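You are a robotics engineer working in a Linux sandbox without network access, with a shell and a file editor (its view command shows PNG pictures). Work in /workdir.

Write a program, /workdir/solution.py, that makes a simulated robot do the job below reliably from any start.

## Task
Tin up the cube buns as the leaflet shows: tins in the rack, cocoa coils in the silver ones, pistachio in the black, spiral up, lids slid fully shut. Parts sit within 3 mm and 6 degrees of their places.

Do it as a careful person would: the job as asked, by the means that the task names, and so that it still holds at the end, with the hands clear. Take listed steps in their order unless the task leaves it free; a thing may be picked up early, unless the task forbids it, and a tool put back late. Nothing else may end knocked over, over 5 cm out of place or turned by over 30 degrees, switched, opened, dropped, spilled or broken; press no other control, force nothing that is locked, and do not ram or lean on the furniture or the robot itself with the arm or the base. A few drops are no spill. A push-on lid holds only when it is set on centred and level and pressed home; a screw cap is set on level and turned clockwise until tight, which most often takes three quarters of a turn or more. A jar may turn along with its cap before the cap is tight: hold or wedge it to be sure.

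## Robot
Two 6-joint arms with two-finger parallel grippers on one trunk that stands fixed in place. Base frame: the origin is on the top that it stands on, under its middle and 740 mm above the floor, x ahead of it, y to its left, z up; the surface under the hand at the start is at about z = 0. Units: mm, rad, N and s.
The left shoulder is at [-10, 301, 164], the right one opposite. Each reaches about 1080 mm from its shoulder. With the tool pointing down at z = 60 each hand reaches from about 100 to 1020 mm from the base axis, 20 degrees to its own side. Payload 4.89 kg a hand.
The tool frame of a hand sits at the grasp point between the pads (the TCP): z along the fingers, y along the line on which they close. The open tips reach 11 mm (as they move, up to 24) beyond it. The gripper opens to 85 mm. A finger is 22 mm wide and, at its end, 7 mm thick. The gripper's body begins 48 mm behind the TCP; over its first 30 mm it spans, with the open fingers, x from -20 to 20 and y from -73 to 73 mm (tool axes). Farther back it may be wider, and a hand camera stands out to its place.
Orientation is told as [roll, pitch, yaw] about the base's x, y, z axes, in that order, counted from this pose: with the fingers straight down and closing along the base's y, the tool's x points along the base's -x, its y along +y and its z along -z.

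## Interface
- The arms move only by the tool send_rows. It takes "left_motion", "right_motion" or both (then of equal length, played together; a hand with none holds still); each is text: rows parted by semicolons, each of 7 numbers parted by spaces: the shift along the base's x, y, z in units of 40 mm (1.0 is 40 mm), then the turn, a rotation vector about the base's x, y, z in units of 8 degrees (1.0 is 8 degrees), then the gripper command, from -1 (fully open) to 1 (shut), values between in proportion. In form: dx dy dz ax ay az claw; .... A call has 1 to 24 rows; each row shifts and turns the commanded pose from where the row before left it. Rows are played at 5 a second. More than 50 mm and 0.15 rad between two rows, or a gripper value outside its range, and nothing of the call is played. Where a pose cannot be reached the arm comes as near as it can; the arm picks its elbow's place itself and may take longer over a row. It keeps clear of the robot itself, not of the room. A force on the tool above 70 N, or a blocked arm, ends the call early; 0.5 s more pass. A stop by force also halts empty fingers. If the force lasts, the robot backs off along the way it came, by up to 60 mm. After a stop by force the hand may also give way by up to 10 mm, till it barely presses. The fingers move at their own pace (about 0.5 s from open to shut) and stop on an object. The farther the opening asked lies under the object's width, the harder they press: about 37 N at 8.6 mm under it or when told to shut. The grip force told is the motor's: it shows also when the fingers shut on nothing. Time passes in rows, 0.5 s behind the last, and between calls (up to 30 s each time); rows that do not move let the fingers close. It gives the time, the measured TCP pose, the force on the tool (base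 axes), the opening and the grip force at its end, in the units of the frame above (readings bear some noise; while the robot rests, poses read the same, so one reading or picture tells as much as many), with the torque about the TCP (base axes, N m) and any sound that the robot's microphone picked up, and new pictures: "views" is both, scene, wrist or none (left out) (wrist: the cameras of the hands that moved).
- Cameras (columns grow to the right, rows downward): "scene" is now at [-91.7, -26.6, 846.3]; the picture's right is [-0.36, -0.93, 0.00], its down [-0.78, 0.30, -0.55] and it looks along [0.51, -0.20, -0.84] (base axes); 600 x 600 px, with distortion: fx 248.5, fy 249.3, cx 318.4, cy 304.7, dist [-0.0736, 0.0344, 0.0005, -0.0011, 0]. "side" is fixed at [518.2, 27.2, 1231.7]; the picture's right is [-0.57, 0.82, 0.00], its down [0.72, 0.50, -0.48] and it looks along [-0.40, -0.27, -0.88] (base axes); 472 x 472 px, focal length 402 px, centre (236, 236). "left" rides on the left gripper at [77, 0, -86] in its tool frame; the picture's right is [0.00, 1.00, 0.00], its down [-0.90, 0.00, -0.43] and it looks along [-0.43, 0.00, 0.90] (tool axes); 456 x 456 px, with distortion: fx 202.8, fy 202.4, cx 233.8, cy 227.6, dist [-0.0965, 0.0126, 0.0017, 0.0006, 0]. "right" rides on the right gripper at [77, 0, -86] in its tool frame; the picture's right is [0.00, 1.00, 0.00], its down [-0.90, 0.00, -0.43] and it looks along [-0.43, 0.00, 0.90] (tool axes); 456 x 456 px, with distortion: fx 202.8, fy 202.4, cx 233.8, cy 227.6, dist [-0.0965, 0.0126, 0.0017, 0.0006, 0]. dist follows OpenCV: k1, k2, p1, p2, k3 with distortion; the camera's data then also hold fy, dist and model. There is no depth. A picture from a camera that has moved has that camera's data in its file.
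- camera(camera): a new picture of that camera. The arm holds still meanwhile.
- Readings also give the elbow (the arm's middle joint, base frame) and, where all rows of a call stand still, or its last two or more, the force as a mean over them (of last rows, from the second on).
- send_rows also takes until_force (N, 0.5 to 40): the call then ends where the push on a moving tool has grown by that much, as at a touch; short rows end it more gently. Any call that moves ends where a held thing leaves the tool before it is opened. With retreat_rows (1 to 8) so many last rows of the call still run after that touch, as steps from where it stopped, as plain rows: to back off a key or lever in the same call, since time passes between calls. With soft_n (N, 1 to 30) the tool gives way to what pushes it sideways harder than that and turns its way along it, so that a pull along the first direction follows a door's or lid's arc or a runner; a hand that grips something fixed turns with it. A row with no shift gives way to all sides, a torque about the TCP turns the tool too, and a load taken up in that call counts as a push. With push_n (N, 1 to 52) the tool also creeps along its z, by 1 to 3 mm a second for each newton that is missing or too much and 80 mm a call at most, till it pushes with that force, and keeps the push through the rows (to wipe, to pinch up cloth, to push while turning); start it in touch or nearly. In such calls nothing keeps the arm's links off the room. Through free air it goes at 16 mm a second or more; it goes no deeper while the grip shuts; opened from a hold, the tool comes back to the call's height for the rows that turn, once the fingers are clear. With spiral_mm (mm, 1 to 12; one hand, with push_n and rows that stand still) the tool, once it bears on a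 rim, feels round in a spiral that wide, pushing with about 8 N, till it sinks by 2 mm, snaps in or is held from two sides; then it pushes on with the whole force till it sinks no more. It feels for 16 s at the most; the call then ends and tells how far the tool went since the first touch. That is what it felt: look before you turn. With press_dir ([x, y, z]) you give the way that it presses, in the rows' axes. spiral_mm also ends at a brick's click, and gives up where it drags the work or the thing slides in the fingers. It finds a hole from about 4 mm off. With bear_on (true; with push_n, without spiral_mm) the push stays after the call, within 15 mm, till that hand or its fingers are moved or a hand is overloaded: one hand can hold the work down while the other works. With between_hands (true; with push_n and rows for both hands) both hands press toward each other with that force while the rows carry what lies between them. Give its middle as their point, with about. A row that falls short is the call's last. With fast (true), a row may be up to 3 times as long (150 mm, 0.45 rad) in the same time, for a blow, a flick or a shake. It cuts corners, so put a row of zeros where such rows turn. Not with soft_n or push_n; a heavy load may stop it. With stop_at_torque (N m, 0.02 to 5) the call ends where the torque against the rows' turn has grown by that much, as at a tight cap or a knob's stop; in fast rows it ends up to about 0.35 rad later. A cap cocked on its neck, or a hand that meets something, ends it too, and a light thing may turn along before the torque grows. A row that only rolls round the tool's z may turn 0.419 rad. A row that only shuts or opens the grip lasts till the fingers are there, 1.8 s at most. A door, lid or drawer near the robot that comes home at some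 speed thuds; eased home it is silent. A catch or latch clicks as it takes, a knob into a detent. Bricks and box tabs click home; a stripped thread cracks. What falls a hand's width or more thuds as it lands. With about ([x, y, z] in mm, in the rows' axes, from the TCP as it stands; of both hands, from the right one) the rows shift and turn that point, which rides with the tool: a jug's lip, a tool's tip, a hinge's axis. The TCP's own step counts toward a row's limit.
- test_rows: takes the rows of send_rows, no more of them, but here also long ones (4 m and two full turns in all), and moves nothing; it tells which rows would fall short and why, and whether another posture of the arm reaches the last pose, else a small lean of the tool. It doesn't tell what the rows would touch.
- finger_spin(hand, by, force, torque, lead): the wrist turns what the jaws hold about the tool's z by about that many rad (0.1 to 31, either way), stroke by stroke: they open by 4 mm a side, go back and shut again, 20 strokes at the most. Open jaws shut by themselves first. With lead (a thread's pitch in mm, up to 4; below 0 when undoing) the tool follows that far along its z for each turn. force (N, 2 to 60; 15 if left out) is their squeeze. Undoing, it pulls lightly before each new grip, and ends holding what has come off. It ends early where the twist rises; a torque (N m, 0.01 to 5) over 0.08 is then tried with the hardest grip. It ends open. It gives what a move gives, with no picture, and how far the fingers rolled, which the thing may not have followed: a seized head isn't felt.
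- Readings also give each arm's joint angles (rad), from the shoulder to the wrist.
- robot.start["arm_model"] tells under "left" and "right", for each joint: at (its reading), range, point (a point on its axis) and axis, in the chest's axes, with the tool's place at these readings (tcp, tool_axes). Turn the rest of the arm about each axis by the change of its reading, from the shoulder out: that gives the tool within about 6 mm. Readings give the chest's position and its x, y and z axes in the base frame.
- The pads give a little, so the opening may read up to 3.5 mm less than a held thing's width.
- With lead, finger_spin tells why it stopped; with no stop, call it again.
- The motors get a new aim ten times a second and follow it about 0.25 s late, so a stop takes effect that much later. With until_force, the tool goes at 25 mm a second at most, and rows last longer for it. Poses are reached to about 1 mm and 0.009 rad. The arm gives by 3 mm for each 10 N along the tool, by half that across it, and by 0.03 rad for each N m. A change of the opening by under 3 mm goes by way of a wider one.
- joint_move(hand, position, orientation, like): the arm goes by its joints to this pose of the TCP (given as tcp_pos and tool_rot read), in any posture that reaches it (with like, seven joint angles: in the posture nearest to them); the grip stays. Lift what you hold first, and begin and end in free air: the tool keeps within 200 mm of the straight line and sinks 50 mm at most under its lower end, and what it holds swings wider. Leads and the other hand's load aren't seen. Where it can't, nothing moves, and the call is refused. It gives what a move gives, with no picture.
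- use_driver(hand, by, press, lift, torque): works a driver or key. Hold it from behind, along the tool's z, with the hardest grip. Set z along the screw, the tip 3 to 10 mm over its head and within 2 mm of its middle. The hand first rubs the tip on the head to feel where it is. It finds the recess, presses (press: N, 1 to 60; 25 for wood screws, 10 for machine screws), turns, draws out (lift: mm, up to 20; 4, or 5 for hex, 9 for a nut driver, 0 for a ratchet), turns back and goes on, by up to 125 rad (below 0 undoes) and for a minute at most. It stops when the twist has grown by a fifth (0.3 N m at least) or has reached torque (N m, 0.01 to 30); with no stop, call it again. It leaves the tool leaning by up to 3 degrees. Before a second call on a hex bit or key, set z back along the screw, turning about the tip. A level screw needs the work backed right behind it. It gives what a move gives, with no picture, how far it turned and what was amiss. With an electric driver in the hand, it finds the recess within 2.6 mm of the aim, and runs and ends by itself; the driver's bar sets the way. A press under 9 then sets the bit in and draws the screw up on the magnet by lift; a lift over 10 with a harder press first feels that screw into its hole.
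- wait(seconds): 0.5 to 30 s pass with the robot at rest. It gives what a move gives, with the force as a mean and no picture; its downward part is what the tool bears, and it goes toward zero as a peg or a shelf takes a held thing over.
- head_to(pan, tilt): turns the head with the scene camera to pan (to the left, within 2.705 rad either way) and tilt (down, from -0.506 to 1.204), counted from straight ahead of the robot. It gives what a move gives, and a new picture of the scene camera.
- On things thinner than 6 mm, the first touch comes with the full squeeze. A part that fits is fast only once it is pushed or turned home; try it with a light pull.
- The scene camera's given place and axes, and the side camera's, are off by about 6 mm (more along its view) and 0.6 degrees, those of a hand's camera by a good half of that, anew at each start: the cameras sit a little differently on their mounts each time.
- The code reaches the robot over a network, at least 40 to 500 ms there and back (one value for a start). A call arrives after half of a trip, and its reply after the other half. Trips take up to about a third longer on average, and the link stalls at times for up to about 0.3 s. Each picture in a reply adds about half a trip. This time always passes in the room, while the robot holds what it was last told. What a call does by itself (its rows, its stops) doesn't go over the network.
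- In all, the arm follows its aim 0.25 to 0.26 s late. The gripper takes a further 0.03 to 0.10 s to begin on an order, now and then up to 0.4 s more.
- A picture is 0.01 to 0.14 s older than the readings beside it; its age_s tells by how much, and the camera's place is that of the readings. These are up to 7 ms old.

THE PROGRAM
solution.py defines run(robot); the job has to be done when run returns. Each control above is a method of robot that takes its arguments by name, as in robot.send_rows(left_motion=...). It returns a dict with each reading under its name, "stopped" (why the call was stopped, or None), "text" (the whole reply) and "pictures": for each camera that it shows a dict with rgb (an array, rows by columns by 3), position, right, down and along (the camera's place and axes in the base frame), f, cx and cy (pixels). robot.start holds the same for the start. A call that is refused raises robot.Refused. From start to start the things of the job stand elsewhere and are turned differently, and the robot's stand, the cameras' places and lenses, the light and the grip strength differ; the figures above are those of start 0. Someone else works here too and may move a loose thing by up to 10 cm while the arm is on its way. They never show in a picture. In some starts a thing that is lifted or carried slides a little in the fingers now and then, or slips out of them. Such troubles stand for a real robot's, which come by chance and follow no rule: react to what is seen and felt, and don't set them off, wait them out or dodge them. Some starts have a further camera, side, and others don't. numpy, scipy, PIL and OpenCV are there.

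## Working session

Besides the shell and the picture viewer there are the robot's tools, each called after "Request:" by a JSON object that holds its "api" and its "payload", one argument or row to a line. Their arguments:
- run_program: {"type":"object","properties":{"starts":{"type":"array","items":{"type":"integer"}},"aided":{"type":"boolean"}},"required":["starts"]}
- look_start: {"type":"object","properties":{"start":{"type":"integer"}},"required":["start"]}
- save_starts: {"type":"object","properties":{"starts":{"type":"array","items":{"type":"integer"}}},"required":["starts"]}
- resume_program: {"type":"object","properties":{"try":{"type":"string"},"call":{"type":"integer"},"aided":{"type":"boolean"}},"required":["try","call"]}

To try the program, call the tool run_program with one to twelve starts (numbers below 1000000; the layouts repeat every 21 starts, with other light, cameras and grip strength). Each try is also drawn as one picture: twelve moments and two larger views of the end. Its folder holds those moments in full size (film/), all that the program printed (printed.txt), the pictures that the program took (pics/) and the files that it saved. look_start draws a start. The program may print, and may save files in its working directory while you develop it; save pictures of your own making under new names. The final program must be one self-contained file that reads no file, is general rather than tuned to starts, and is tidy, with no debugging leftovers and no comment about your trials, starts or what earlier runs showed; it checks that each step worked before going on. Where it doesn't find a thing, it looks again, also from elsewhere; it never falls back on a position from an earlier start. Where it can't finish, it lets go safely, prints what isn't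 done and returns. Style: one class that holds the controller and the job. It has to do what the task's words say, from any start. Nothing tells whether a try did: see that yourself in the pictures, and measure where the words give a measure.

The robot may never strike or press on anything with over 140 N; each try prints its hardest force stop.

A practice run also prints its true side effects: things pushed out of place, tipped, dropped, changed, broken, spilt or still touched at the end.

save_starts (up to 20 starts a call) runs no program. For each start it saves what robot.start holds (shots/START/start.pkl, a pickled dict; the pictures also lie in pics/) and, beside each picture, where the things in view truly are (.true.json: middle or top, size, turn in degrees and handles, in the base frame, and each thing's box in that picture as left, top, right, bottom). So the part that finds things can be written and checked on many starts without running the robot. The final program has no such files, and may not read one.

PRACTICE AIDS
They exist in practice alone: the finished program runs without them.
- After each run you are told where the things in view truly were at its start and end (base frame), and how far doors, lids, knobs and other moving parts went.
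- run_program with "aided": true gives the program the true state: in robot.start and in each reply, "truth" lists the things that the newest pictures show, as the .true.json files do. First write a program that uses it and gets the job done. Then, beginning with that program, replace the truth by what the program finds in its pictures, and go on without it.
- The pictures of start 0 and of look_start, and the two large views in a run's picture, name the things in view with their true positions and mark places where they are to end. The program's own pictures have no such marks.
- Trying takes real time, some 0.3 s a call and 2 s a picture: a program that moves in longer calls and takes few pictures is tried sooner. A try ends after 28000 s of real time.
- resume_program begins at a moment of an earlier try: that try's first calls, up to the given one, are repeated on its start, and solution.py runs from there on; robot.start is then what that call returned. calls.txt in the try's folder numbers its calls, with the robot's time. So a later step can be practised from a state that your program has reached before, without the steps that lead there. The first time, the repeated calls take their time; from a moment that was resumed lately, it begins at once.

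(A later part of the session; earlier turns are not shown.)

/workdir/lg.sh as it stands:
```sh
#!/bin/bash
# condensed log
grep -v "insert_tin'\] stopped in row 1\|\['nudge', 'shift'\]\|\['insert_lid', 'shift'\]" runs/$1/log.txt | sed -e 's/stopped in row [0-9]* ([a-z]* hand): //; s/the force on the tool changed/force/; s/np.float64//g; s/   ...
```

Request:
{"api": "run_program", "payload": {
  "starts": [1,6,9],
  "aided": true
}}

```text
start 1: the program ran to its end; ended at 1187 s after 885 calls; force stops 0; side effects: none; picture: runs/021_start1/film.png
truly, at the start (base frame, mm): tin rack middle [252.0, 50.0, 15.0], turned -90.0 degrees; cube tin middle [131.0, 154.0, 28.0], turned 92.0 degrees; cocoa dough coil middle [375.0, -58.0, 22.0], turned 90.0 degrees; sliding lid middle [128.0, -60.0, 13.0], turned 123.0 degrees; cube tin middle [286.0, 429.0, 28.0], turned 168.0 degrees; pistachio dough coil middle [461.0, -14.0, 14.0], turned 81.0 degrees; sliding lid middle [272.0, -328.0, 13.0], turned -64.0 degrees; cube tin middle [394.0, 263.0, 28.0], turned 161.0 degrees; cocoa dough coil middle [431.0, 119.0, 18.0], turned -77.0 degrees; sliding lid middle [141.0, -235.0, 13.0], turned 45.0 degrees; cube tin middle [425.0, 360.0, 28.0], turned -31.0 degrees; pistachio dough coil middle [394.0, 10.0, 22.0], turned 7.0 degrees; sliding lid middle [473.0, -284.0, 13.0], turned -113.0 degrees; leaflet middle [614.0, 49.0, 133.0], turned -93.0 degrees; pastry board middle [375.0, -23.0, 4.0], turned -90.0 degrees; brownie pack middle [146.0, -685.0, 9.0], turned -4.0 degrees
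truly, at the end (base frame, mm): tin rack middle [252.0, 50.0, 15.0], turned -90.0 degrees; cube tin middle [262.0, 183.0, 31.0], turned 90.0 degrees; cocoa dough coil middle [261.0, 183.0, 21.0], turned 66.0 degrees; sliding lid middle [263.0, 183.0, 67.0], turned -90.0 degrees; cube tin middle [262.0, 93.0, 31.0], turned 90.0 degrees; pistachio dough coil middle [263.0, 94.0, 21.0], turned 13.0 degrees; sliding lid middle [263.0, -83.0, 67.0], turned -90.0 degrees; cube tin middle [262.0, 7.0, 31.0], turned -90.0 degrees; cocoa dough coil middle [262.0, 6.0, 21.0], turned -118.0 degrees; sliding lid middle [263.0, 7.0, 67.0], turned -90.0 degrees; cube tin middle [262.0, -83.0, 31.0], turned -90.0 degrees; pistachio dough coil middle [262.0, -82.0, 21.0], turned 44.0 degrees; sliding lid middle [263.0, 94.0, 67.0], turned -90.0 degrees; docker handle middle [264.0, 576.0, 12.0], turned -87.0 degrees; drying board middle [406.0, 565.0, 10.0], turned -90.0 degrees; pastry board middle [375.0, -23.0, 4.0], turned -90.0 degrees
Trouble with a tin: the held thing left the tool (practice drop)
Trouble with a tin: stopped in row 3 (right hand): the held thing left the tool; the commanded pose is now the measured one
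Trouble with a tin: stopped in row 3 (right hand): the held thing left the tool; the commanded pose is now the measured one
Trouble with a tin: the held thing left the tool (practice drop)
Trouble with a tin: stopped in row 3 (left hand): the held thing left the tool; the commanded pose is now the measured one
Trouble with a coil: the held thing left the tool (practice drop)
Trouble with a lid: the held thing left the tool (practice drop)
All four buns are tinned up.

start 6: the program ran to its end; ended at 1735 s after 1344 calls; force stops 0; side effects: none; picture: runs/021_start6/film.png
truly, at the start (base frame, mm): tin rack middle [248.0, -154.0, 15.0], turned -89.0 degrees; cube tin middle [225.0, 108.0, 28.0], turned 65.0 degrees; cocoa dough coil middle [194.0, -496.0, 14.0], turned -74.0 degrees; sliding lid middle [300.0, -414.0, 13.0], turned 121.0 degrees; cube tin middle [92.0, 240.0, 28.0], turned 167.0 degrees; pistachio dough coil middle [73.0, -268.0, 14.0], turned -123.0 degrees; sliding lid middle [223.0, -621.0, 13.0], turned -35.0 degrees; cube tin middle [422.0, 68.0, 28.0], turned 8.0 degrees; cocoa dough coil middle [440.0, -235.0, 22.0], turned 165.0 degrees; sliding lid middle [343.0, -576.0, 13.0], turned -149.0 degrees; cube tin middle [417.0, 205.0, 28.0], turned -53.0 degrees; pistachio dough coil middle [464.0, -309.0, 22.0], turned 30.0 degrees; sliding lid middle [408.0, -458.0, 13.0], turned -125.0 degrees; brownie pack middle [146.0, -885.0, 9.0], turned -4.0 degrees; leaflet middle [630.0, -192.0, 133.0], turned -89.0 degrees; pastry board middle [415.0, -196.0, 4.0], turned -73.0 degrees
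truly, at the end (base frame, mm): tin rack middle [275.0, -150.0, 15.0], turned -97.0 degrees; cube tin middle [301.0, -21.0, 31.0], turned -97.0 degrees; cocoa dough coil middle [278.0, -196.0, 21.0], turned 9.0 degrees; sliding lid middle [294.0, -406.0, 32.0], turned -119.0 degrees; cube tin middle [268.0, -281.0, 31.0], turned 83.0 degrees; pistachio dough coil middle [289.0, -108.0, 21.0], turned -100.0 degrees; sliding lid middle [302.0, -21.0, 67.0], turned -97.0 degrees; cube tin middle [279.0, -195.0, 31.0], turned 83.0 degrees; cocoa dough coil middle [301.0, -22.0, 21.0], turned -139.0 degrees; sliding lid middle [243.0, -39.0, 30.0], turned -97.0 degrees; cube tin middle [289.0, -108.0, 31.0], turned -97.0 degrees; pistachio dough coil middle [269.0, -281.0, 21.0], turned -138.0 degrees; sliding lid middle [269.0, -281.0, 67.0], turned -97.0 degrees; pastry board middle [416.0, -196.0, 4.0], turned -73.0 degrees
Trouble with a tin: the held thing left the tool (practice drop)
Trouble with a tin: the held thing left the tool (practice drop)
Trouble with a tin: the fingers did not close on the part
Trouble with a tin: stopped in row 10 (right hand): the held thing left the tool; the commanded pose is now the measured one
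Trouble with a coil: the held thing left the tool (practice drop)
Trouble with a coil: stopped in row 3 (right hand): the held thing left the tool; the commanded pose is now the measured one
Trouble with a coil: the held thing left the tool (practice drop)
Trouble with a lid: the held thing left the tool (practice drop)
Trouble with a lid: stopped in row 3 (left hand): the force on the tool changed by as much as was asked; the commanded pose now lies on the row's line, as far along as the tool got
Trouble with a lid: the fingers did not close on the part
Not in place: lid 2, lid 3

start 9: the program ran to its end; ended at 2835 s after 2277 calls; force stops 1, the hardest at 73 N; side effects: none; picture: runs/021_start9/film.png
truly, at the start (base frame, mm): tin rack middle [270.0, 14.0, 15.0], turned -90.0 degrees; cube tin middle [251.0, 328.0, 28.0], turned -25.0 degrees; cocoa dough coil middle [392.0, 128.0, 22.0], turned 134.0 degrees; sliding lid middle [200.0, -249.0, 13.0], turned 176.0 degrees; cube tin middle [140.0, 238.0, 28.0], turned 173.0 degrees; pistachio dough coil middle [104.0, 71.0, 14.0], turned -20.0 degrees; sliding lid middle [246.0, -350.0, 13.0], turned -118.0 degrees; cube tin middle [357.0, 404.0, 28.0], turned 12.0 degrees; cocoa dough coil middle [534.0, 403.0, 14.0], turned -101.0 degrees; sliding lid middle [408.0, -340.0, 13.0], turned 143.0 degrees; cube tin middle [423.0, 306.0, 28.0], turned 66.0 degrees; pistachio dough coil middle [90.0, -35.0, 14.0], turned 42.0 degrees; sliding lid middle [414.0, -148.0, 13.0], turned -43.0 degrees; pastry board middle [396.0, 77.0, 4.0], turned -90.0 degrees; leaflet middle [608.0, 139.0, 133.0], turned -87.0 degrees; brownie pack middle [146.0, -685.0, 9.0], turned -4.0 degrees
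truly, at the end (base frame, mm): tin rack middle [270.0, 13.0, 15.0], turned -90.0 degrees; cube tin middle [280.0, 145.0, 31.0], turned -90.0 degrees; cocoa dough coil middle [279.0, 144.0, 21.0], turned 160.0 degrees; sliding lid middle [282.0, -32.0, 67.0], turned -90.0 degrees; cube tin middle [281.0, -31.0, 31.0], turned 90.0 degrees; pistachio dough coil middle [273.0, -120.0, 17.0], turned 175.0 degrees; sliding lid middle [418.0, -339.0, 13.0], turned 44.0 degrees; cube tin middle [340.0, 400.0, 30.0], turned 19.0 degrees; sliding lid middle [281.0, 144.0, 67.0], turned -90.0 degrees; cube tin middle [280.0, 57.0, 31.0], turned 90.0 degrees; pistachio dough coil middle [280.0, 56.0, 21.0], turned -45.0 degrees; sliding lid middle [281.0, 56.0, 67.0], turned -90.0 degrees
Trouble with a tin: the held thing left the tool (practice drop)
Trouble with a tin: the held thing left the tool (practice drop)
Trouble with a tin: stopped in row 1 (right hand): the force on the tool passed its limit at 73 N (the readings are from after the stop); the commanded pose is now the measured one
Trouble with a tin: the fingers did not close on the part
Trouble with a tin: stopped in row 1 (right hand): the force on the tool changed by as much as was asked; the commanded pose now lies on the row's line, as far along as the tool got
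Trouble with a tin: stopped in row 1 (right hand): the force on the tool changed by as much as was asked; the commanded pose now lies on the row's line, as far along as the tool got
Trouble with a tin: stopped in row 1 (right hand): the force on the tool changed by as much as was asked; the commanded pose now lies on the row's line, as far along as the tool got
Trouble with a coil: the held thing left the tool (practice drop)
Trouble with a coil: the held thing left the tool (practice drop)
Trouble with a lid: the held thing left the tool (practice drop)
Trouble with a lid: the held thing left the tool (practice drop)
Trouble with a lid: the lid does not slide on
Trouble with a lid: the lid does not slide on
Trouble with a lid: the lid does not slide on
Trouble with a lid: the rack has moved
Trouble with a lid: the lid does not slide on
Trouble with a lid: the lid does not slide on
Trouble with a lid: the lid does not slide on
Trouble with a lid: the lid does not slide on
Trouble with a lid: the lid does not slide on
Trouble with a lid: the lid does not slide on
Trouble with a lid: the lid does not slide on
Trouble with a lid: the rack has moved
Trouble with a lid: the lid does not slide on
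Trouble with a lid: the lid does not slide on
Trouble with a lid: the lid does not slide on
Not in place: lid 4
```

```bash
cd /workdir; ./lg.sh 021_start1 190 | sed -n '5,75p' | grep -v "hold q\|content"; echo; ./lg.sh 021_start1 190 | grep -A14 "CHAOS tumble lid"
```

```text
131 #28 PLAN tin (131.7,153.6,0.0 y92 t0) -> 0 right lean 0/0 w 56 cost 16 
151 #30 inspect 1.04 0.92 (131.4,153.8,0.0 y92 t0) [-0.2 0.2 0. ] ERR[ 0.4 -0.2 -0. ] tilt0
172 #33 verify tin True q-1.00 [0.2 0.6 0. ] [0. 0. 0.4] rack q1.00 [-0.3 0.1] ERR[ 0.1 -0.1 0. ] tilt0
172 #33 PLAN tin (393.9,262.5,0.0 y161 t0) -> 2 right lean 0/0 w 56 cost 20 
180 #35 inspect 1.04 0.95 (393.8,262.7,0.0 y161 t0) [-0.2 0.2 0. ] ERR[-0.2 -0.3 -0. ] tilt0
202 #38 verify tin True q-1.00 [0.2 0.7 0. ] [ 0. 0. -0.2] rack q0.94 [0.5 0. ] ERR[-0. -0. 0.] tilt0
202 #38 PLAN tin (425.1,360.5,0.0 y149 t0) -> 1 right lean 0/0 w 56 cost 23 
211 #40 inspect 0.95 0.93 (425.1,360.4,0.0 y149 t0) [-0.1 -0. 0. ] ERR[ 0.1 0.4 -0. ] tilt0
225 #40 CHAOS tumble tin 47 [0 1 0]
225 #40 BACK OUT holding False the held thing left the tool (practice drop)
226 #40 SEEK tin [424.8 360.7 148.9]
236 #44 discover tin ['(197.4,440.3,22.7 y84 t99) s1 q0.91 l0.0 ERR[-60.9 9.7 -9.6] tilt0'] 
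236 #44 truth [([286.0, 429.0, 28.0], 0)]
236 #44 PLAN tin (285.7,429.0,0.0 y168 t0) -> 1 right lean 0/0 w 56 cost 37 
245 #46 inspect 0.97 0.87 (285.5,429.1,1.1 y168 t0) [-0.2 0.2 1.1] ERR[-0.5 0.1 1.1] tilt0
253 #46 stop ['grasp', 'go'] the held thing left the tool; [286. 428.9 122.5] F [ 0.4 -0.3 -0.4] w 0.1 []
253 #46 BACK OUT holding False the held thing left the tool; 
254 #46 SEEK tin [286. 428.9 122.5]
266 #50 discover tin ['(285.5,448.4,0.0 y171 t0) s1 q1.02 l-2.0 ERR[0.5 0.4 0. ] tilt0'] 
266 #50 truth [([285.0, 448.0, 28.0], 0)]
266 #50 PLAN tin (285.5,448.4,0.0 y171 t0) -> 1 right lean 0/0 w 56 cost 46 
282 #52 inspect 0.92 0.85 (285.7,448.3,0.0 y171 t0) [ 0.2 -0.2 0. ] ERR[0.7 0.3 0. ] tilt0
290 #52 stop ['grasp', 'go'] the held thing left the tool; [286.1 448.3 124.5] F [ 1.1 0.5 -0.4] w 0.0 []
290 #52 BACK OUT holding False the held thing left the tool; 
291 #52 SEEK tin [286.1 448.3 124.5]
308 #56 discover tin ['(286.9,435.3,0.0 y171 t0) s1 q1.04 l-2.0 ERR[-0.1 0.3 0. ] tilt0'] 
308 #56 truth [([287.0, 435.0, 28.0], 0)]
308 #56 PLAN tin (286.9,435.3,0.0 y171 t0) -> 1 right lean 0/0 w 56 cost 40 
321 #58 inspect 0.89 0.79 (286.8,434.8,1.4 y171 t0) [-0.1 -0.5 1.4] ERR[-0.2 -0.2 1.4] tilt0
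343 #61 verify tin True q-1.00 [1.2 0.7 0. ] [0. 0. 0.2] rack q0.82 [-0.4 0.4] ERR[-0.2 -0.2 0. ] tilt0
360 #61 PLAN tin (197.4,440.3,22.7 y84 t99) -> (393.2,269.8,8.6 y-3 t15) left lean 42/42 w 60 cost 75 
364 #63 INSPECT FAILED 0.08 0.08 (199.6,439.5,24.6 y85 t101) [ 2.2 -0.8 2. ] ERR[-34.9 256.3 -11.5] tilt0
364 #63 SEEK tin [227.1 438.3 19.5]
378 #67 discover tin ['(196.1,553.4,34.2 y2 t88) s1 q0.63 l-0.6 ERR[-37.9 372.7 4. ] tilt0'] 
378 #67 truth []
378 #67 PLAN tin (196.1,553.4,34.2 y2 t88) -> (393.3,269.7,8.6 y-87 t15) left lean 37/37 w 56 cost 19 
390 #69 INSPECT FAILED 0.25 0.25 (196.2,552.8,34.0 y4 t92) [ 0.1 -0.6 -0.2] ERR[-37.9 372.5 1.9] tilt0
390 #69 SEEK tin [224.1 554.5 32.9]
403 #73 discover tin [] 
403 #73 discover tin [] 
442 #80 discover tin ['(353.4,101.1,35.6 y126 t90) s1 q0.74 l-1.3 ERR[-0.7 -1. -0.5] tilt90'] 
442 #80 truth []
442 #80 NO PLAN tin
442 #80 SEEK tin [252. 50. 12.]
461 #84 discover tin ['(321.7,149.5,36.0 y-55 t90) s1 q0.75 l-0.6 ERR[-0.3 1.5 0.2] tilt90'] 
461 #84 truth [([262.0, 182.0, 31.0], 0), ([262.0, 93.0, 31.0], 0), ([262.0, 6.0, 31.0], 0), ([338.0, 125.0, 36.0], 90)]
461 #84 PLAN tin (321.7,149.5,36.0 y-55 t90) -> (124.5,152.9,8.4 y5 t15) left lean 37/37 w 56 cost 42 
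474 #86 inspect 0.84 0.99 (321.4,148.4,36.7 y-56 t90) [-0.3 -1.1 0.7] ERR[-0.7 0.4 0.6] tilt90
490 #86 stop ['carry_out', 'put_down'] force [123.9 153.2 44.9] F [-0.6 0. 0.9] w 55.7 []
493 #86 SEEK tin [131.7 153.6 35.4]
504 #90 discover tin ['(131.0,154.4,57.8 y110 t179) s1 q0.99 l0.0 ERR[-0.6 0.2 1.8] tilt180'] 
504 #90 truth [([262.0, 182.0, 31.0], 0), ([262.0, 93.0, 31.0], 0), ([262.0, 6.0, 31.0], 0), ([131.0, 154.0, 28.0], 180)]
504 #90 PLAN tin (131.0,154.4,57.8 y110 t179) -> (103.7,152.0,32.6 y2 t90) left lean 45/45 w 56 cost 94 
520 #92 inspect 1.08 1.06 (130.8,153.0,58.1 y-16 t180) [-0.2 -1.4 0.3] ERR[-0.2 -1.1 2.1] tilt180
537 #92 stop ['carry_out', 'put_down'] force [122.9 152.9 43.2] F [ 0.1 0.3 -0.2] w 56.1 []
539 #92 SEEK tin [131.7 153.6 32.7]
550 #96 discover tin ['(105.2,153.7,29.0 y3 t86) s1 q1.02 l-1.2 ERR[0. 0.3 1.1] tilt86'] 
550 #96 truth [([262.0, 182.0, 31.0], 0), ([262.0, 93.0, 31.0], 0), ([262.0, 6.0, 31.0], 0), ([133.0, 155.0, 30.0], 86)]
550 #96 PLAN tin (105.2,153.7,29.0 y3 t86) -> (393.4,269.7,8.4 y-87 t15) left lean 35/35 w 56 cost 21 
560 #98 inspect 0.74 0.68 (106.0,153.4,29.2 y3 t85) [ 0.8 -0.3 0.2] ERR[0.8 0. 1.4] tilt86
576 #98 stop ['carry_out', 'put_down'] force [393.9 269.7 52.3] F [ 0.6 0. -0.3] w 56.2 []
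578 #98 SEEK tin [393.9 262.5 35.5]
591 #102 discover tin ['(395.0,258.4,0.0 y93 t0) s1 q0.93 l-1.8 ERR[-0. -0.6 0. ] tilt0'] 
591 #102 truth [([262.0, 182.0, 31.0], 0), ([395.0, 259.0, 28.0], 0)]
591 #102 PLAN tin (395.0,258.4,0.0 y93 t0) -> 3 left lean 0/0 w 56 cost 16 
599 #104 inspect 0.95 0.90 (394.9,258.3,0.0 y93 t0) [-0.1 -0.1 0. ] ERR[-0.1 -0.7 0. ] tilt0
615 #104 CHAOS tumble tin -71 [0 1 0]
615 #104 BACK OUT holding False the held thing left the tool (practice drop)

1046 #172 CHAOS tumble lid -61 [0 1 0]
1046 #172 BACK OUT holding False the held thing left the tool (practice drop)
1047 #172 SEEK lid [ 446.2 -273.3 157. ]
1058 #176 discover lid ['(242.8,-336.0,0.0 y106 t0) sNone q0.91 l0.9 ERR[-0.2 -1. -0.3] tilt0'] 
1058 #176 truth []
1058 #176 PLAN lid (242.8,-336.0,0.0 y106 t0) -> 1 left lean 0/0 w 3 cost 11 
1068 #178 inspect 0.95 0.89 (243.2,-335.6,0.0 y106 t0) [0.4 0.3 0. ] ERR[ 0.2 -0.6 -0.3] tilt0
1084 #179 hold q0.73 [ 1.1 0.4 -0.7] [ 0. 0.1 -0.1] w 2.7 rack q0.90 [ 1.1 -0.2] ERR[-0.1 0. 1.6] tilt0 tin ERR[0.3 0.2 0. ] tilt0
1101 #181 verify lid True q0.95 [-0.2 0.4 51. ] [ 0. 0. -0.1] rack q0.85 [-0.4 0.1] ERR[-0.8 -0.4 -0.3] tilt0
1101 #181 PLAN lid (141.1,-235.2,0.0 y45 t0) -> 2 left lean 0/0 w 3 cost 12 
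1108 #183 inspect 1.02 0.93 (141.4,-234.6,0.0 y45 t0) [0.3 0.5 0. ] ERR[ 0.4 0.4 -0.3] tilt0
1126 #184 hold q0.70 [ 0.2 0. -1.7] [-0.1 0.1 -0.1] w 2.5 rack q0.58 [ 1.2 -0.3] ERR[ 0.2 -0.2 1.5] tilt0 tin ERR[ 1.4 -0.9 0. ] tilt0
1136 #184 stop ['carry_out', 'insert_lid'] force [233.7 6.9 88.2] F [-1.2 0.2 -0.5] w 2.5 []
1142 #186 verify lid True q0.97 [-0.3 0.6 51. ] [0. 0. 0.2] rack q0.70 [-0.5 0.4] ERR[-0.3 -0.2 -0.3] tilt0
1142 #186 PLAN lid (128.5,-59.9,0.0 y123 t0) -> 0 left lean 15/15 w 3 cost 33 
```

```bash
cd /workdir; ./lg.sh 021_start6 190 | sed -n '5,200p' | grep -v "hold q\|content\|BACK OUT.*left the tool"
```

```text
117 #28 PLAN tin (225.0,108.1,0.0 y65 t0) -> 0 right lean 0/0 w 56 cost 14 
136 #30 inspect 0.93 0.83 (225.0,108.1,0.0 y65 t0) [-0. 0. 0.] ERR[ 0. 0.1 -0. ] tilt0
151 #30 CHAOS tumble tin -68 [0 1 0]
151 #30 SEEK tin [226. 108.2 148.4]
161 #34 discover tin ['(192.0,61.0,56.7 y137 t179) s0 q0.78 l0.0 ERR[-0.3 -0.6 0.8] tilt180'] 
161 #34 truth [([193.0, 62.0, 28.0], 180), ([92.0, 240.0, 28.0], 0)]
161 #34 PLAN tin (421.8,68.6,0.0 y8 t0) -> 0 right lean 0/0 w 56 cost 15 
172 #36 inspect 0.98 0.96 (421.8,68.4,0.0 y8 t0) [-0. -0.2 0. ] ERR[-0.2 0.4 0. ] tilt0
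187 #36 CHAOS tumble tin 72 [1 0 0]
188 #36 SEEK tin [420.8 68.6 149.9]
196 #40 discover tin ['(416.3,77.6,0.0 y46 t0) s0 q0.90 l-0.5 ERR[0.3 0.6 0. ] tilt0'] 
196 #40 truth [([416.0, 77.0, 28.0], 0), ([417.0, 205.0, 28.0], 0)]
196 #40 PLAN tin (416.3,77.6,0.0 y46 t0) -> 0 right lean 0/0 w 56 cost 14 
207 #42 inspect 0.95 0.87 (416.5,77.6,0.0 y46 t0) [ 0.1 -0. 0. ] ERR[ 0.5 0.6 -0. ] tilt0
215 #42 BACK OUT holding False the fingers did not close on the part
216 #42 SEEK tin [416.2 77.5 52.3]
225 #46 discover tin ['(495.0,61.2,0.0 y45 t0) s0 q0.92 l-0.9 ERR[ 0. 0.2 -0. ] tilt0'] 
225 #46 truth [([495.0, 61.0, 28.0], 0), ([417.0, 205.0, 28.0], 0)]
225 #46 PLAN tin (417.1,204.5,0.0 y127 t0) -> 1 right lean 0/0 w 56 cost 16 
237 #48 inspect 0.78 0.73 (417.0,204.8,0.0 y127 t0) [-0.1 0.2 0. ] ERR[-0. -0.2 0. ] tilt0
259 #51 verify tin True q-1.00 [0.3 0.8 0. ] [0. 0. 0.1] rack q0.87 [ 0.1 -0.6] ERR[0.7 0.2 0. ] tilt0
259 #51 PLAN tin (495.0,61.2,0.0 y45 t0) -> 2 right lean 0/0 w 56 cost 21 
265 #53 inspect 0.94 0.89 (495.2,61.5,0.0 y45 t0) [0.2 0.3 0. ] ERR[0.2 0.5 0. ] tilt0
286 #56 verify tin True q-1.00 [0.4 0.7 0. ] [0. 0. 0.3] rack q0.87 [0.3 0. ] ERR[0.4 0.1 0. ] tilt0
286 #56 PLAN tin (92.4,240.3,0.0 y167 t0) -> 3 right lean 0/0 w 56 cost 34 
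291 #58 inspect 0.89 0.86 (92.6,240.3,0.0 y167 t0) [0.2 0. 0. ] ERR[0.6 0.3 0. ] tilt0
312 #61 verify tin True q-1.00 [-1.3 0.6 0. ] [ 0. 0. -0.2] rack q0.85 [-0.2 0.4] ERR[1.2 0.3 0. ] tilt0
312 #61 PLAN tin (192.0,61.0,56.7 y137 t179) -> (345.1,116.4,32.7 y-59 t89) right lean 45/45 w 56 cost 92 
326 #63 inspect 0.74 0.59 (193.4,61.2,53.9 y-21 t180) [ 1.4 0.2 -2.8] ERR[ 0.3 -0.6 -2.1] tilt180
341 #63 stop ['carry_out', 'put_down'] force [334.2 133.4 40.9] F [0.5 0.7 0. ] w 55.8 []
343 #63 SEEK tin [330. 140. 32.9]
352 #67 discover tin ['(376.3,335.0,21.1 y-2 t87) s0 q0.71 l0.4 ERR[ 74.3 196. -7.3] tilt86'] 
352 #67 truth [([330.0, 139.0, 30.0], 86)]
352 #67 PLAN tin (376.3,335.0,21.1 y-2 t87) -> (414.2,197.8,9.2 y60 t15) right lean 22/50 w 56 cost 44 
364 #69 inspect 0.77 0.50 (376.8,333.5,11.6 y-0 t83) [ 0.5 -1.5 -9.5] ERR[ 74.6 194.4 -15. ] tilt86
364 #69 PLAN tin (376.8,333.5,11.6 y-0 t83) -> (228.8,114.3,8.4 y-120 t15) right lean 27/41 w 56 cost 44 
375 #71 INSPECT FAILED 0.33 0.33 (380.9,333.4,15.7 y-1 t86) [ 4.1 -0.1 4. ] ERR[ 78.8 194.7 -12.3] tilt86
375 #71 SEEK tin [408.8 333.7 17.7]
385 #75 discover tin ['(346.9,115.0,28.8 y124 t86) s0 q0.79 l0.2 ERR[ 0.6 -1.3 1. ] tilt86'] 
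385 #75 truth []
385 #75 PLAN tin (346.9,115.0,28.8 y124 t86) -> (282.8,223.0,9.2 y65 t15) right lean 35/35 w 56 cost 17 
397 #77 inspect 0.72 0.74 (346.0,115.2,30.7 y124 t87) [-0.8 0.2 2. ] ERR[ 0.2 -0.8 2.1] tilt86
407 #77 stop ['put_down', 'travel'] the held thing left the tool [296.4 197.6 144.4] F [-0.3 0.4 0.6] w 0.1 []
408 #77 SEEK tin [296.4 197.6 144.4]
418 #81 discover tin ['(515.1,296.4,57.1 y-83 t176) s0 q0.74 l0.0 ERR[1.3 3.2 1.2] tilt180'] 
418 #81 truth []
418 #81 PLAN tin (515.1,296.4,57.1 y-83 t176) -> (235.5,134.0,35.8 y-113 t94) right lean 45/45 w 56 cost 94 
432 #83 inspect 0.73 0.78 (513.8,294.9,56.7 y88 t180) [-1.3 -1.6 -0.4] ERR[-0.3 -0.1 0.7] tilt180
446 #83 stop ['carry_out', 'put_down'] force [229.5 116.6 43.4] F [-0.1 -0.8 0.3] w 56.3 []
449 #83 SEEK tin [225. 108.1 34.1]
459 #87 discover tin ['(236.0,135.4,30.0 y-113 t86) s0 q0.71 l-0.6 ERR[-0.8 0.6 2.1] tilt86'] 
459 #87 truth [([226.0, 109.0, 30.0], 86)]
459 #87 PLAN tin (236.0,135.4,30.0 y-113 t86) -> (122.8,71.7,8.3 y-113 t15) right lean 35/35 w 56 cost 15 
470 #89 inspect 0.73 0.72 (236.0,134.8,28.7 y-113 t85) [-0. -0.6 -1.3] ERR[-0.7 0. 1. ] tilt86
484 #89 stop ['carry_out', 'put_down'] force [123. 71.8 46.1] F [ 0.2 -0.3 -0.1] w 56.1 []
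486 #89 SEEK tin [120. 65. 35.3]
494 #93 discover tin ['(121.3,68.1,0.0 y68 t0) s0 q1.00 l0.2 ERR[ 0.3 0.1 -0. ] tilt0'] 
494 #93 truth [([121.0, 68.0, 28.0], 0)]
494 #93 PLAN tin (121.3,68.1,0.0 y68 t0) -> 0 right lean 15/15 w 56 cost 29 
503 #95 inspect 1.02 0.95 (121.4,68.3,0.0 y68 t0) [0.1 0.2 0. ] ERR[ 0.4 0.3 -0. ] tilt0
524 #98 verify tin True q-1.00 [-1.3 0.5 0. ] [0. 0. 0.5] rack q0.78 [-0.3 0.3] ERR[0.6 1.3 0. ] tilt0
524 #98 PLAN coil (464.5,-308.7,8.6 y0 t0) -> 1 right lean 0/0 w 42 cost 2 
533 #100 inspect 0.83 0.74 (464.6,-308.7,8.3 y0 t0) [ 0.2 -0. -0.3] ERR[ 0.6 0.3 -0. ] tilt0
545 #100 CHAOS tumble coil 46 [0 1 0]
546 #100 SEEK coil [ 465.6 -308.4 135.5]
553 #104 discover coil ['(333.9,-294.3,27.8 y34 t178) s1 q0.76 l0.2 ERR[0.8 0.1 0.1] tilt180'] 
553 #104 truth [([440.0, -234.0, 22.0], 0), ([333.0, -294.0, 14.0], 180)]
553 #104 PLAN coil (440.5,-235.8,8.6 y-0 t0) -> 0 right lean 0/0 w 42 cost 1 
561 #106 inspect 0.93 0.90 (440.7,-233.4,7.5 y0 t0) [ 0.1 2.4 -1.2] ERR[ 0.7 0.6 -0.8] tilt0
568 #106 stop ['grasp', 'go'] the held thing left the tool; [ 440.2 -234. 110.2] F [ 0.2 -0.2 -0.2] w 36.8 []
570 #106 SEEK coil [ 440.2 -234. 110.2]
579 #110 discover coil ['(445.7,-261.9,8.3 y-0 t0) s0 q0.93 l-0.8 ERR[-0.3 0.1 0. ] tilt0'] 
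579 #110 truth [([446.0, -262.0, 22.0], 0), ([333.0, -294.0, 14.0], 180)]
579 #110 PLAN coil (445.7,-261.9,8.3 y-0 t0) -> 0 right lean 0/0 w 42 cost 0 
585 #112 inspect 0.91 0.88 (446.1,-261.7,7.5 y-0 t0) [ 0.4 0.3 -0.8] ERR[ 0.1 0.3 -0.8] tilt0
599 #112 CHAOS tumble coil -68 [1 0 0]
600 #112 SEEK coil [ 446.3 -260.2 135.1]
608 #116 discover coil ['(446.5,-240.3,7.9 y-0 t0) s0 q0.93 l-0.7 ERR[ 0.5 0.7 -0.4] tilt0'] 
608 #116 truth [([446.0, -241.0, 22.0], 0), ([333.0, -294.0, 14.0], 180)]
608 #116 PLAN coil (446.5,-240.3,7.9 y-0 t0) -> 0 right lean 0/0 w 42 cost 1 
617 #118 inspect 0.91 0.92 (447.0,-240.3,7.5 y-0 t0) [ 0.5 0. -0.4] ERR[ 1. 0.7 -0.8] tilt0
639 #121 nudge
668 #123 PLAN coil (73.2,-267.8,0.0 y0 t0) -> 1 left lean 0/0 w 42 cost 25 
675 #125 inspect 0.80 0.82 (73.1,-267.7,0.0 y0 t0) [-0.1 0.1 0. ] ERR[ 0.1 0.3 -0.3] tilt0
693 #128 nudge
708 #130 PLAN coil (194.6,-496.4,0.0 y-0 t0) -> 2 left lean 30/30 w 42 cost 79 
713 #132 inspect 0.69 0.61 (195.0,-496.1,-2.8 y-0 t9) [ 0.4 0.4 -2.8] ERR[-0.9 -1. -3.3] tilt0
735 #135 nudge
749 #137 PLAN coil (333.9,-294.3,27.8 y34 t178) -> (411.6,77.4,22.7 y156 t90) left lean 45/45 w 42 cost 96 
762 #139 inspect 0.71 0.65 (333.5,-293.5,26.7 y54 t179) [-0.4 0.9 -1.1] ERR[ 0.6 0.3 -1. ] tilt180
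779 #139 stop ['carry_out', 'put_down'] force [413.5 76.4 32.2] F [0.1 0.1 0.7] w 43.2 []
781 #139 SEEK coil [421.8 68.6 22.7]
790 #143 discover coil ['(412.7,80.2,22.3 y50 t89) s1 q0.73 l0.1 ERR[0.2 0.4 1.5] tilt90'] 
790 #143 truth [([257.0, -22.0, 21.0], 0), ([423.0, 71.0, 21.0], 90)]
790 #143 PLAN coil (412.7,80.2,22.3 y50 t89) -> (419.1,70.8,5.4 y50 t15) left lean 37/37 w 42 cost 16 
798 #145 inspect 0.77 0.74 (413.9,79.6,23.4 y50 t89) [ 1.2 -0.6 1.1] ERR[ 1.3 -0.3 2.7] tilt90
812 #145 stop ['carry_out', 'put_down'] force [414.8 74.1 31.6] F [0.5 0.1 0.7] w 41.8 []
814 #145 SEEK coil [421.8 68.6 18.5]
823 #149 discover coil ['(425.5,65.3,0.0 y1 t0) s1 q0.70 l-0.0 ERR[-0.5 0.3 -0.3] tilt0'] 
823 #149 truth [([257.0, -22.0, 21.0], 0), ([426.0, 65.0, 14.0], 0)]
823 #149 PLAN coil (425.5,65.3,0.0 y1 t0) -> 3 left lean 0/0 w 42 cost 1 
830 #151 inspect 0.69 0.59 (426.0,65.4,0.0 y-0 t0) [0.5 0.1 0. ] ERR[ 0. 0.4 -0.3] tilt0
852 #154 nudge
866 #156 PLAN lid (300.4,-413.6,0.0 y121 t0) -> 0 left lean 0/0 w 3 cost 20 
870 #158 inspect 0.83 0.77 (300.3,-413.8,0.0 y121 t0) [-0.1 -0.2 0. ] ERR[ 0.3 0.2 -0.3] tilt0
885 #158 CHAOS tumble lid 50 [1 0 0]
886 #158 SEEK lid [ 326. -398.4 156.4]
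893 #162 discover lid ['(400.6,-353.4,22.3 y115 t170) sNone q0.81 l0.0 ERR[1.8 1.6 0.7] tilt172'] 
893 #162 truth [([397.0, -356.0, 9.0], 172), ([343.0, -576.0, 13.0], 0), ([408.0, -458.0, 13.0], 0)]
893 #162 PLAN lid (408.0,-458.0,0.0 y-125 t0) -> 3 left lean 15/15 w 3 cost 34 
905 #164 inspect 0.79 0.73 (408.2,-458.0,0.0 y-125 t0) [0.2 0. 0. ] ERR[ 0.2 0. -0.3] tilt0
932 #167 verify lid True q0.95 [-0.5 0.2 51. ] [ 0. 0. -0.6] rack q0.77 [-0.3 0.5] ERR[ 0.3 1.1 -0.3] tilt0
949 #167 PLAN lid (343.1,-576.4,0.0 y-149 t0) -> 0 right lean 0/0 w 3 cost 28 
953 #169 inspect 0.84 0.83 (343.5,-576.1,0.0 y-149 t0) [0.5 0.3 0. ] ERR[ 0.5 -0.1 -0.3] tilt0
984 #172 VERIFY FAILED lid False q0.22 [ 2.2 0.4 51.8] [0.3 0.1 0.5] rack q0.19 [-0. 0.] ERR[13. 15.5 36.5] tilt43
984 #172 REGAIN RACK
1020 #183 rack (274.8,-150.0,0.0 y-97 t0) 0.45 ERR[-0.2 0. 0. ] tilt0
1020 #183 SEEK lid [253. -23.6 58.8]
1029 #187 discover lid ['(375.8,-85.2,15.4 y12 t171) sNone q0.65 l0.0 ERR[133.6 -45.7 -28.2] tilt43'] 
1029 #187 truth [([244.0, -39.0, 31.0], 43)]
1029 #187 PLAN lid (222.8,-620.9,0.0 y-34 t0) -> 0 right lean 0/0 w 3 cost 17 
1052 #189 inspect 0.88 0.79 (222.9,-620.1,0.0 y-34 t0) [0.2 0.7 0. ] ERR[-0.1 0.9 -0.3] tilt0
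1090 #192 verify lid True q0.89 [ 1.5 0.2 51. ] [0. 0. 0.1] rack q0.65 [-0.5 -0.4] ERR[-0.2 -0.1 -0.3] tilt0
1090 #192 PLAN lid (400.6,-353.4,22.3 y115 t170) -> (307.6,-413.6,31.7 y-119 t85) right lean 42/63 w 70 cost 118 
1102 #194 inspect 1.04 0.99 (398.6,-355.4,22.0 y112 t173) [-2.1 -2. -0.3] ERR[ 0.2 -0. 0.4] tilt172
1118 #194 stop ['carry_out', 'put_down'] force [ 311.6 -416.1 32.5] F [0. 0.4 0.2] w 69.6 []
1120 #194 SEEK lid [ 303.8 -411.5 28.1]
1130 #198 discover lid ['(305.2,-411.9,33.2 y-119 t90) sNone q0.77 l0.4 ERR[0. 0.3 1.2] tilt90'] 
1130 #198 truth [([294.0, -406.0, 32.0], 90), ([269.0, -281.0, 67.0], 0)]
1146 #198 PLAN lid (375.8,-85.2,15.4 y12 t171) -> (330.1,134.6,32.3 y138 t66) left lean 42/63 w 63 cost 238 
1155 #200 inspect 0.70 0.54 (376.9,-84.6,14.3 y45 t171) [ 1.1 0.6 -1.1] ERR[ 76.6 -62.6 -65.2] tilt0
1161 #200 stop ['grasp', 'settle'] force [385.5 -89.8 26.3] F [-0.3 0.4 1.3] w 81.7 []
1161 #200 BACK OUT holding False force by as much as was asked; the commanded pose now lies on the row's line, as far along as the tool got
1162 #200 SEEK lid [385.5 -89.8 26.3]
1171 #204 discover lid [] 
1171 #204 discover lid [] 
1212 #211 discover lid [] 
1249 #218 discover lid ['(405.9,352.9,20.2 y-22 t173) sNone q0.63 l0.0 ERR[105.2 374.8 -59.4] tilt0'] 
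1249 #218 truth [([302.0, -21.0, 67.0], 0), ([243.0, -39.0, 30.0], 41)]
1249 #218 PLAN lid (405.9,352.9,20.2 y-22 t173) -> (227.3,112.1,33.4 y-30 t81) right lean 42/63 w 70 cost 93 
1262 #220 INSPECT FAILED 0.29 0.29 (409.4,353.0,19.7 y-5 t175) [ 3.5 0. -0.4] ERR[108.2 374.6 -59.9] tilt0
1262 #220 SEEK lid [413.7 353. 16. ]
1271 #224 discover lid [] 
1271 #224 discover lid ['(405.1,354.7,35.3 y-24 t174) sNone q0.72 l0.0 ERR[102.4 376.7 -44.3] tilt0'] 
1271 #224 truth []
1271 #224 PLAN lid (405.1,354.7,35.3 y-24 t174) -> (414.5,204.1,32.7 y-93 t72) right lean 53/53 w 70 cost 78 
1292 #226 inspect 0.75 0.74 (404.1,354.5,35.0 y-29 t177) [-1. -0.2 -0.3] ERR[101.8 376.1 -44.7] tilt0
1301 #226 BACK OUT holding False the fingers did not close on the part
1303 #226 SEEK lid [392.1 354.7 35.2]
1314 #230 discover lid ['(403.2,393.0,25.3 y-115 t164) sNone q0.65 l0.0 ERR[104.6 413.2 -53.9] tilt0'] 
1314 #230 truth []
1314 #230 PLAN lid (403.2,393.0,25.3 y-115 t164) -> (226.9,111.5,33.5 y-29 t91) right lean 42/63 w 70 cost 106 
1330 #232 INSPECT FAILED 0.51 0.51 (399.6,397.2,35.5 y-67 t167) [-3.5 4.2 10.2] ERR[100.3 418.8 -43.9] tilt0
1330 #232 SEEK lid [404.4 397.6 32.5]
1340 #236 discover lid [] 
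1340 #236 discover lid [] 
1378 #243 discover lid [] 
1414 #250 discover lid [] 
1414 #250 truth []
1414 #250 NO PLAN lid
1414 #250 SEEK lid [ 271.9 -152. 12. ]
1430 #254 discover lid [] 
1430 #254 discover lid [] 
1482 #261 discover lid ['(304.3,-411.5,34.0 y-119 t90) sNone q0.83 l-0.5 '] 
1520 #268 discover lid ['(82.7,-765.5,24.1 y-179 t99) sNone q0.65 l0.1 ERR[-211.5 -347. -9.8] tilt90'] 
1520 #268 truth [([302.0, -21.0, 67.0], 0), ([243.0, -39.0, 30.0], 41), ([269.0, -281.0, 67.0], 0)]
1520 #268 NO PLAN lid
1520 #268 SEEK lid [ 275. -150.1 12. ]
1537 #272 discover lid [] 
1537 #272 discover lid [] 
```

```bash
cd /workdir; grep -A9 "^949 " runs/021_start6/log.txt | cut -c1-220; echo; ./lg.sh 021_start9 170 | sed -n '5,200p' | grep -v "hold q\|content\|BACK OUT.*left the tool" | head -75
```

```text
949 #167 PLAN lid (343.1,-576.4,0.0 y-149 t0) -> 0 right lean 0/0 w 3 cost 28 cpu 0.3
953 #169   inspect 0.84 0.83 (343.5,-576.1,0.0 y-149 t0) [0.5 0.3 0. ] ERR[ 0.5 -0.1 -0.3] tilt0
967 #170   hold q0.69 [ 3.6 -0.  -2.9] [0.  0.1 0. ] w 2.8 rack q0.90 [ 0.6 -1. ] ERR[ 0.7 -4.1 13.6] tilt0 tin ERR[ 0.6 -0.3  0. ] tilt0
972 #170     stop ['insert_lid', 'shift'] stopped in row 7 (right hand): the force on the tool changed [176.9 -19.   84.3] F [-0.8 -1.7  1.1] w 3.8 []
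984 #172   VERIFY FAILED lid False q0.22 [ 2.2  0.4 51.8] [0.3 0.1 0.5] rack q0.19 [-0.  0.] ERR[13.  15.5 36.5] tilt43
984 #172 REGAIN RACK
1020 #183   rack (274.8,-150.0,0.0 y-97 t0) 0.45 ERR[-0.2  0.   0. ] tilt0
1020 #183 SEEK lid [253.  -23.6  58.8]
1029 #187   discover lid ['(375.8,-85.2,15.4 y12 t171) sNone q0.65 l0.0 ERR[133.6 -45.7 -28.2] tilt43'] cpu 16.1
1029 #187   truth [([244.0, -39.0, 31.0], 43)]

111 #28 PLAN tin (423.8,304.9,0.0 y66 t0) -> 1 right lean 0/0 w 56 cost 14 
131 #30 inspect 0.89 0.87 (423.4,305.6,0.0 y66 t0) [-0.4 0.7 0. ] ERR[ 0.4 -0.4 0. ] tilt0
153 #33 verify tin True q-1.00 [-0.5 -0.3 0. ] [0. 0. 0.2] rack q0.86 [0. 0.4] ERR[1.1 0.5 0. ] tilt0
153 #33 PLAN tin (250.4,327.3,0.0 y155 t0) -> 0 right lean 0/0 w 56 cost 16 
158 #35 inspect 0.95 0.89 (251.9,328.0,0.0 y155 t0) [1.5 0.7 0. ] ERR[0.9 0. 0. ] tilt0
177 #38 verify tin True q-1.00 [-0.4 0.7 0. ] [0. 0. 0.3] rack q0.87 [-0.6 -0.2] ERR[-0. 0.2 0. ] tilt0
177 #38 PLAN tin (139.7,237.7,0.0 y172 t0) -> 3 right lean 0/0 w 56 cost 16 
183 #40 inspect 0.92 0.90 (138.9,238.0,0.0 y173 t0) [-0.7 0.3 0. ] ERR[-1.1 0. 0. ] tilt0
197 #40 CHAOS tumble tin -75 [0 1 0]
198 #40 SEEK tin [139.3 237.7 149.8]
205 #44 discover tin ['(32.4,252.4,29.9 y-5 t90) s1 q0.82 l-0.8 ERR[-1.6 0.2 2. ] tilt180'] 
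205 #44 truth [([280.0, 146.0, 31.0], 0), ([62.0, 250.0, 28.0], 180)]
205 #44 PLAN tin (357.0,402.5,0.0 y12 t0) -> 2 right lean 0/0 w 56 cost 27 
215 #46 inspect 0.97 0.97 (357.0,403.4,0.0 y12 t0) [0. 0.9 0. ] ERR[-0. -0.6 0. ] tilt0
227 #46 CHAOS tumble tin -51 [0 1 0]
228 #46 SEEK tin [355.8 403.2 148.7]
235 #50 discover tin ['(412.7,147.5,34.8 y-174 t91) s0 q0.71 l-0.0 ERR[104.7 1.6 3.4] tilt0'] 
235 #50 truth [([335.0, 399.0, 30.0], 86)]
235 #50 PLAN tin (32.4,252.4,29.9 y-5 t90) -> (124.1,-154.0,8.3 y-125 t15) right lean 52/22 w 56 cost 34 
249 #52 inspect 0.65 0.61 (36.1,250.6,27.8 y-5 t87) [ 3.7 -1.8 -2.1] ERR[ 2. -1.3 1. ] tilt180
264 #52 stop ['carry_out', 'put_down'] force [ 122.9 -153.6 55.6] F [ 0.3 0.6 -1.4] w 56.0 []
265 #52 stop ['carry_out', 'put_down'] force [ 122.7 -154.3 55.4] F [0.9 0. 1. ] w 56.0 []
267 #52 SEEK tin [ 120. -160. 35.3]
274 #56 discover tin ['(122.3,-155.5,57.2 y-137 t179) s1 q0.95 l0.0 ERR[ 0.8 1. -0.8] tilt86'] 
274 #56 truth [([121.0, -157.0, 30.0], 86)]
274 #56 PLAN tin (412.7,147.5,34.8 y-174 t91) -> (350.8,397.7,11.2 y61 t16) right lean 38/38 w 56 cost 68 
290 #58 INSPECT FAILED 0.22 0.22 (414.2,167.2,27.8 y-177 t90) [ 1.5 19.8 -6.9] ERR[106.2 21.9 -3.1] tilt0
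290 #58 SEEK tin [386.2 167.9 27.9]
298 #62 discover tin ['(201.0,144.0,36.6 y90 t90) s0 q0.63 l-0.8 ERR[-51. -1.6 5.4] tilt0'] 
298 #62 truth [([280.0, 146.0, 31.0], 0), ([279.0, 58.0, 31.0], 0)]
298 #62 PLAN tin (122.3,-155.5,57.2 y-137 t179) -> (225.3,315.0,33.5 y-154 t91) right lean 45/45 w 56 cost 93 
313 #64 inspect 0.90 0.88 (122.8,-155.0,61.6 y-131 t177) [0.5 0.5 4.4] ERR[0.9 0.9 3.7] tilt86
327 #64 stop ['carry_out', 'put_down'] force [242.7 323.2 39.4] F [0.6 0.4 0.5] w 55.8 []
329 #64 SEEK tin [250.4 327.3 32.8]
338 #68 discover tin ['(254.3,329.3,56.6 y-124 t178) s1 q0.83 l0.0 ERR[ 0.3 -0.9 0.6] tilt180'] 
338 #68 truth [([280.0, 146.0, 31.0], 0), ([254.0, 329.0, 28.0], 180), ([335.0, 399.0, 30.0], 86)]
338 #68 PLAN tin (254.3,329.3,56.6 y-124 t178) -> (225.3,315.1,32.5 y25 t88) right lean 45/45 w 56 cost 94 
351 #70 inspect 0.87 1.05 (255.1,327.7,58.1 y35 t179) [ 0.8 -1.6 1.5] ERR[ 0.7 -1.2 2.1] tilt180
366 #70 stop ['carry_out', 'put_down'] force [240.9 324.3 42. ] F [ 0. -0.5 0.6] w 55.8 []
368 #70 SEEK tin [250.4 327.3 33.5]
377 #74 discover tin ['(226.2,316.2,28.5 y116 t90) s1 q1.06 l-1.9 ERR[-0.6 -0.5 0.7] tilt90'] 
377 #74 truth [([280.0, 146.0, 31.0], 0), ([252.0, 329.0, 28.0], 90), ([335.0, 399.0, 30.0], 86)]
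377 #74 PLAN tin (226.2,316.2,28.5 y116 t90) -> (352.9,396.5,7.3 y146 t15) right lean 37/37 w 60 cost 59 
387 #76 inspect 1.06 0.95 (227.1,316.4,31.1 y115 t89) [0.9 0.2 2.6] ERR[ 0.2 -0.2 3.6] tilt90
398 #76 stop ['put_down', 'travel'] the hand fell short [354.2 394.7 82.8] F [ 3.7 1.6 21.2] w 58.1 []
400 #76 stop ['carry_out', 'put_down'] force [351.7 397.7 79.5] F [-0.7 -0.4 3.7] w 55.9 []
401 #76 stop ['carry_out', 'put_down'] force [351.5 397.7 79.6] F [-0.5 -1.2 2.7] w 55.9 []
404 #76 SEEK tin [357. 402.5 34.3]
412 #80 discover tin ['(464.9,366.0,31.6 y-135 t91) s1 q0.78 l-1.3 ERR[ 0.5 -1.1 1.3] tilt86'] 
412 #80 truth [([443.0, 349.0, 30.0], 86), ([334.0, 399.0, 30.0], 86)]
412 #80 PLAN tin (464.9,366.0,31.6 y-135 t91) -> (127.0,-157.1,10.7 y-139 t16) right lean 38/38 w 56 cost 16 
424 #82 INSPECT FAILED 0.54 0.54 (460.5,360.4,40.1 y-134 t92) [-4.4 -5.7 8.5] ERR[-4.7 -5.8 9.1] tilt86
424 #82 SEEK tin [438.3 343.2 39.1]
433 #86 discover tin ['(424.3,369.3,28.7 y-49 t85) s1 q0.93 l-1.1 ERR[-0.3 -0.6 1.3] tilt86'] 
433 #86 truth [([443.0, 349.0, 30.0], 86), ([334.0, 399.0, 30.0], 86)]
433 #86 PLAN tin (424.3,369.3,28.7 y-49 t85) -> (355.0,395.6,8.6 y71 t15) right lean 28/42 w 56 cost 32 
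443 #88 inspect 1.07 0.77 (424.4,369.5,30.4 y-50 t85) [0. 0.2 1.7] ERR[-0.4 -0.6 3. ] tilt86
455 #88 stop ['put_down', 'travel'] the hand fell short [353.9 394.8 88.9] F [-0.7 -4.4 31.2] w 57.5 []
456 #88 stop ['put_down', 'travel'] the hand fell short [354.5 396. 83.3] F [-0.9 -0.7 55.7] w 61.9 []
458 #88 stop ['put_down', 'travel'] the force on the tool passed [354.5 394.9 79.3] F [-1.3 -0.6 5.2] w 61.0 []
458 #88 BACK OUT holding True the force on the tool passed its limit at 73 N (the readings are from after the stop); 
465 #88 stop ['back_out', 'put_down'] force [446.4 343.6 46.8] F [-0.1 0.8 1.2] w 61.0 []
468 #88 SEEK tin [445.7 344. 96.9]
478 #92 discover tin ['(440.8,351.7,28.6 y-55 t85) s1 q1.05 l-1.4 ERR[-0. -0. 1.2] tilt86'] 
478 #92 truth [([457.0, 329.0, 30.0], 86), ([334.0, 398.0, 30.0], 86)]
478 #92 PLAN tin (440.8,351.7,28.6 y-55 t85) -> (416.6,304.0,8.5 y5 t15) right lean 21/49 w 56 cost 71 
487 #94 inspect 1.02 0.73 (440.8,351.8,30.2 y-54 t85) [-0. 0.1 1.5] ERR[0.3 0.3 2.7] tilt86
501 #94 stop ['carry_out', 'put_down'] force [414.7 304.2 43.3] F [-0.4 -0.6 0. ] w 55.9 []
503 #94 SEEK tin [423.8 304.9 35.5]
511 #98 discover tin ['(423.5,304.7,0.0 y6 t0) s1 q1.02 l-1.7 ERR[-0.5 -0.3 0. ] tilt0'] 
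511 #98 truth [([424.0, 305.0, 28.0], 0), ([334.0, 398.0, 30.0], 86)]
511 #98 PLAN tin (423.5,304.7,0.0 y6 t0) -> 3 right lean 0/0 w 56 cost 16 
518 #100 inspect 0.88 0.81 (423.7,305.3,0.0 y6 t0) [0.1 0.6 0. ] ERR[-0.3 0.3 -0. ] tilt0
537 #103 verify tin True q-1.00 [0. 0.3 0. ] [ 0. 0. -0.1] rack q0.89 [0.2 0.3] ERR[ 0.3 -0.1 0. ] tilt0
537 #103 PLAN tin (201.0,144.0,36.6 y90 t90) -> (132.4,237.4,7.5 y91 t15) right lean 23/53 w 60 cost 97 
```

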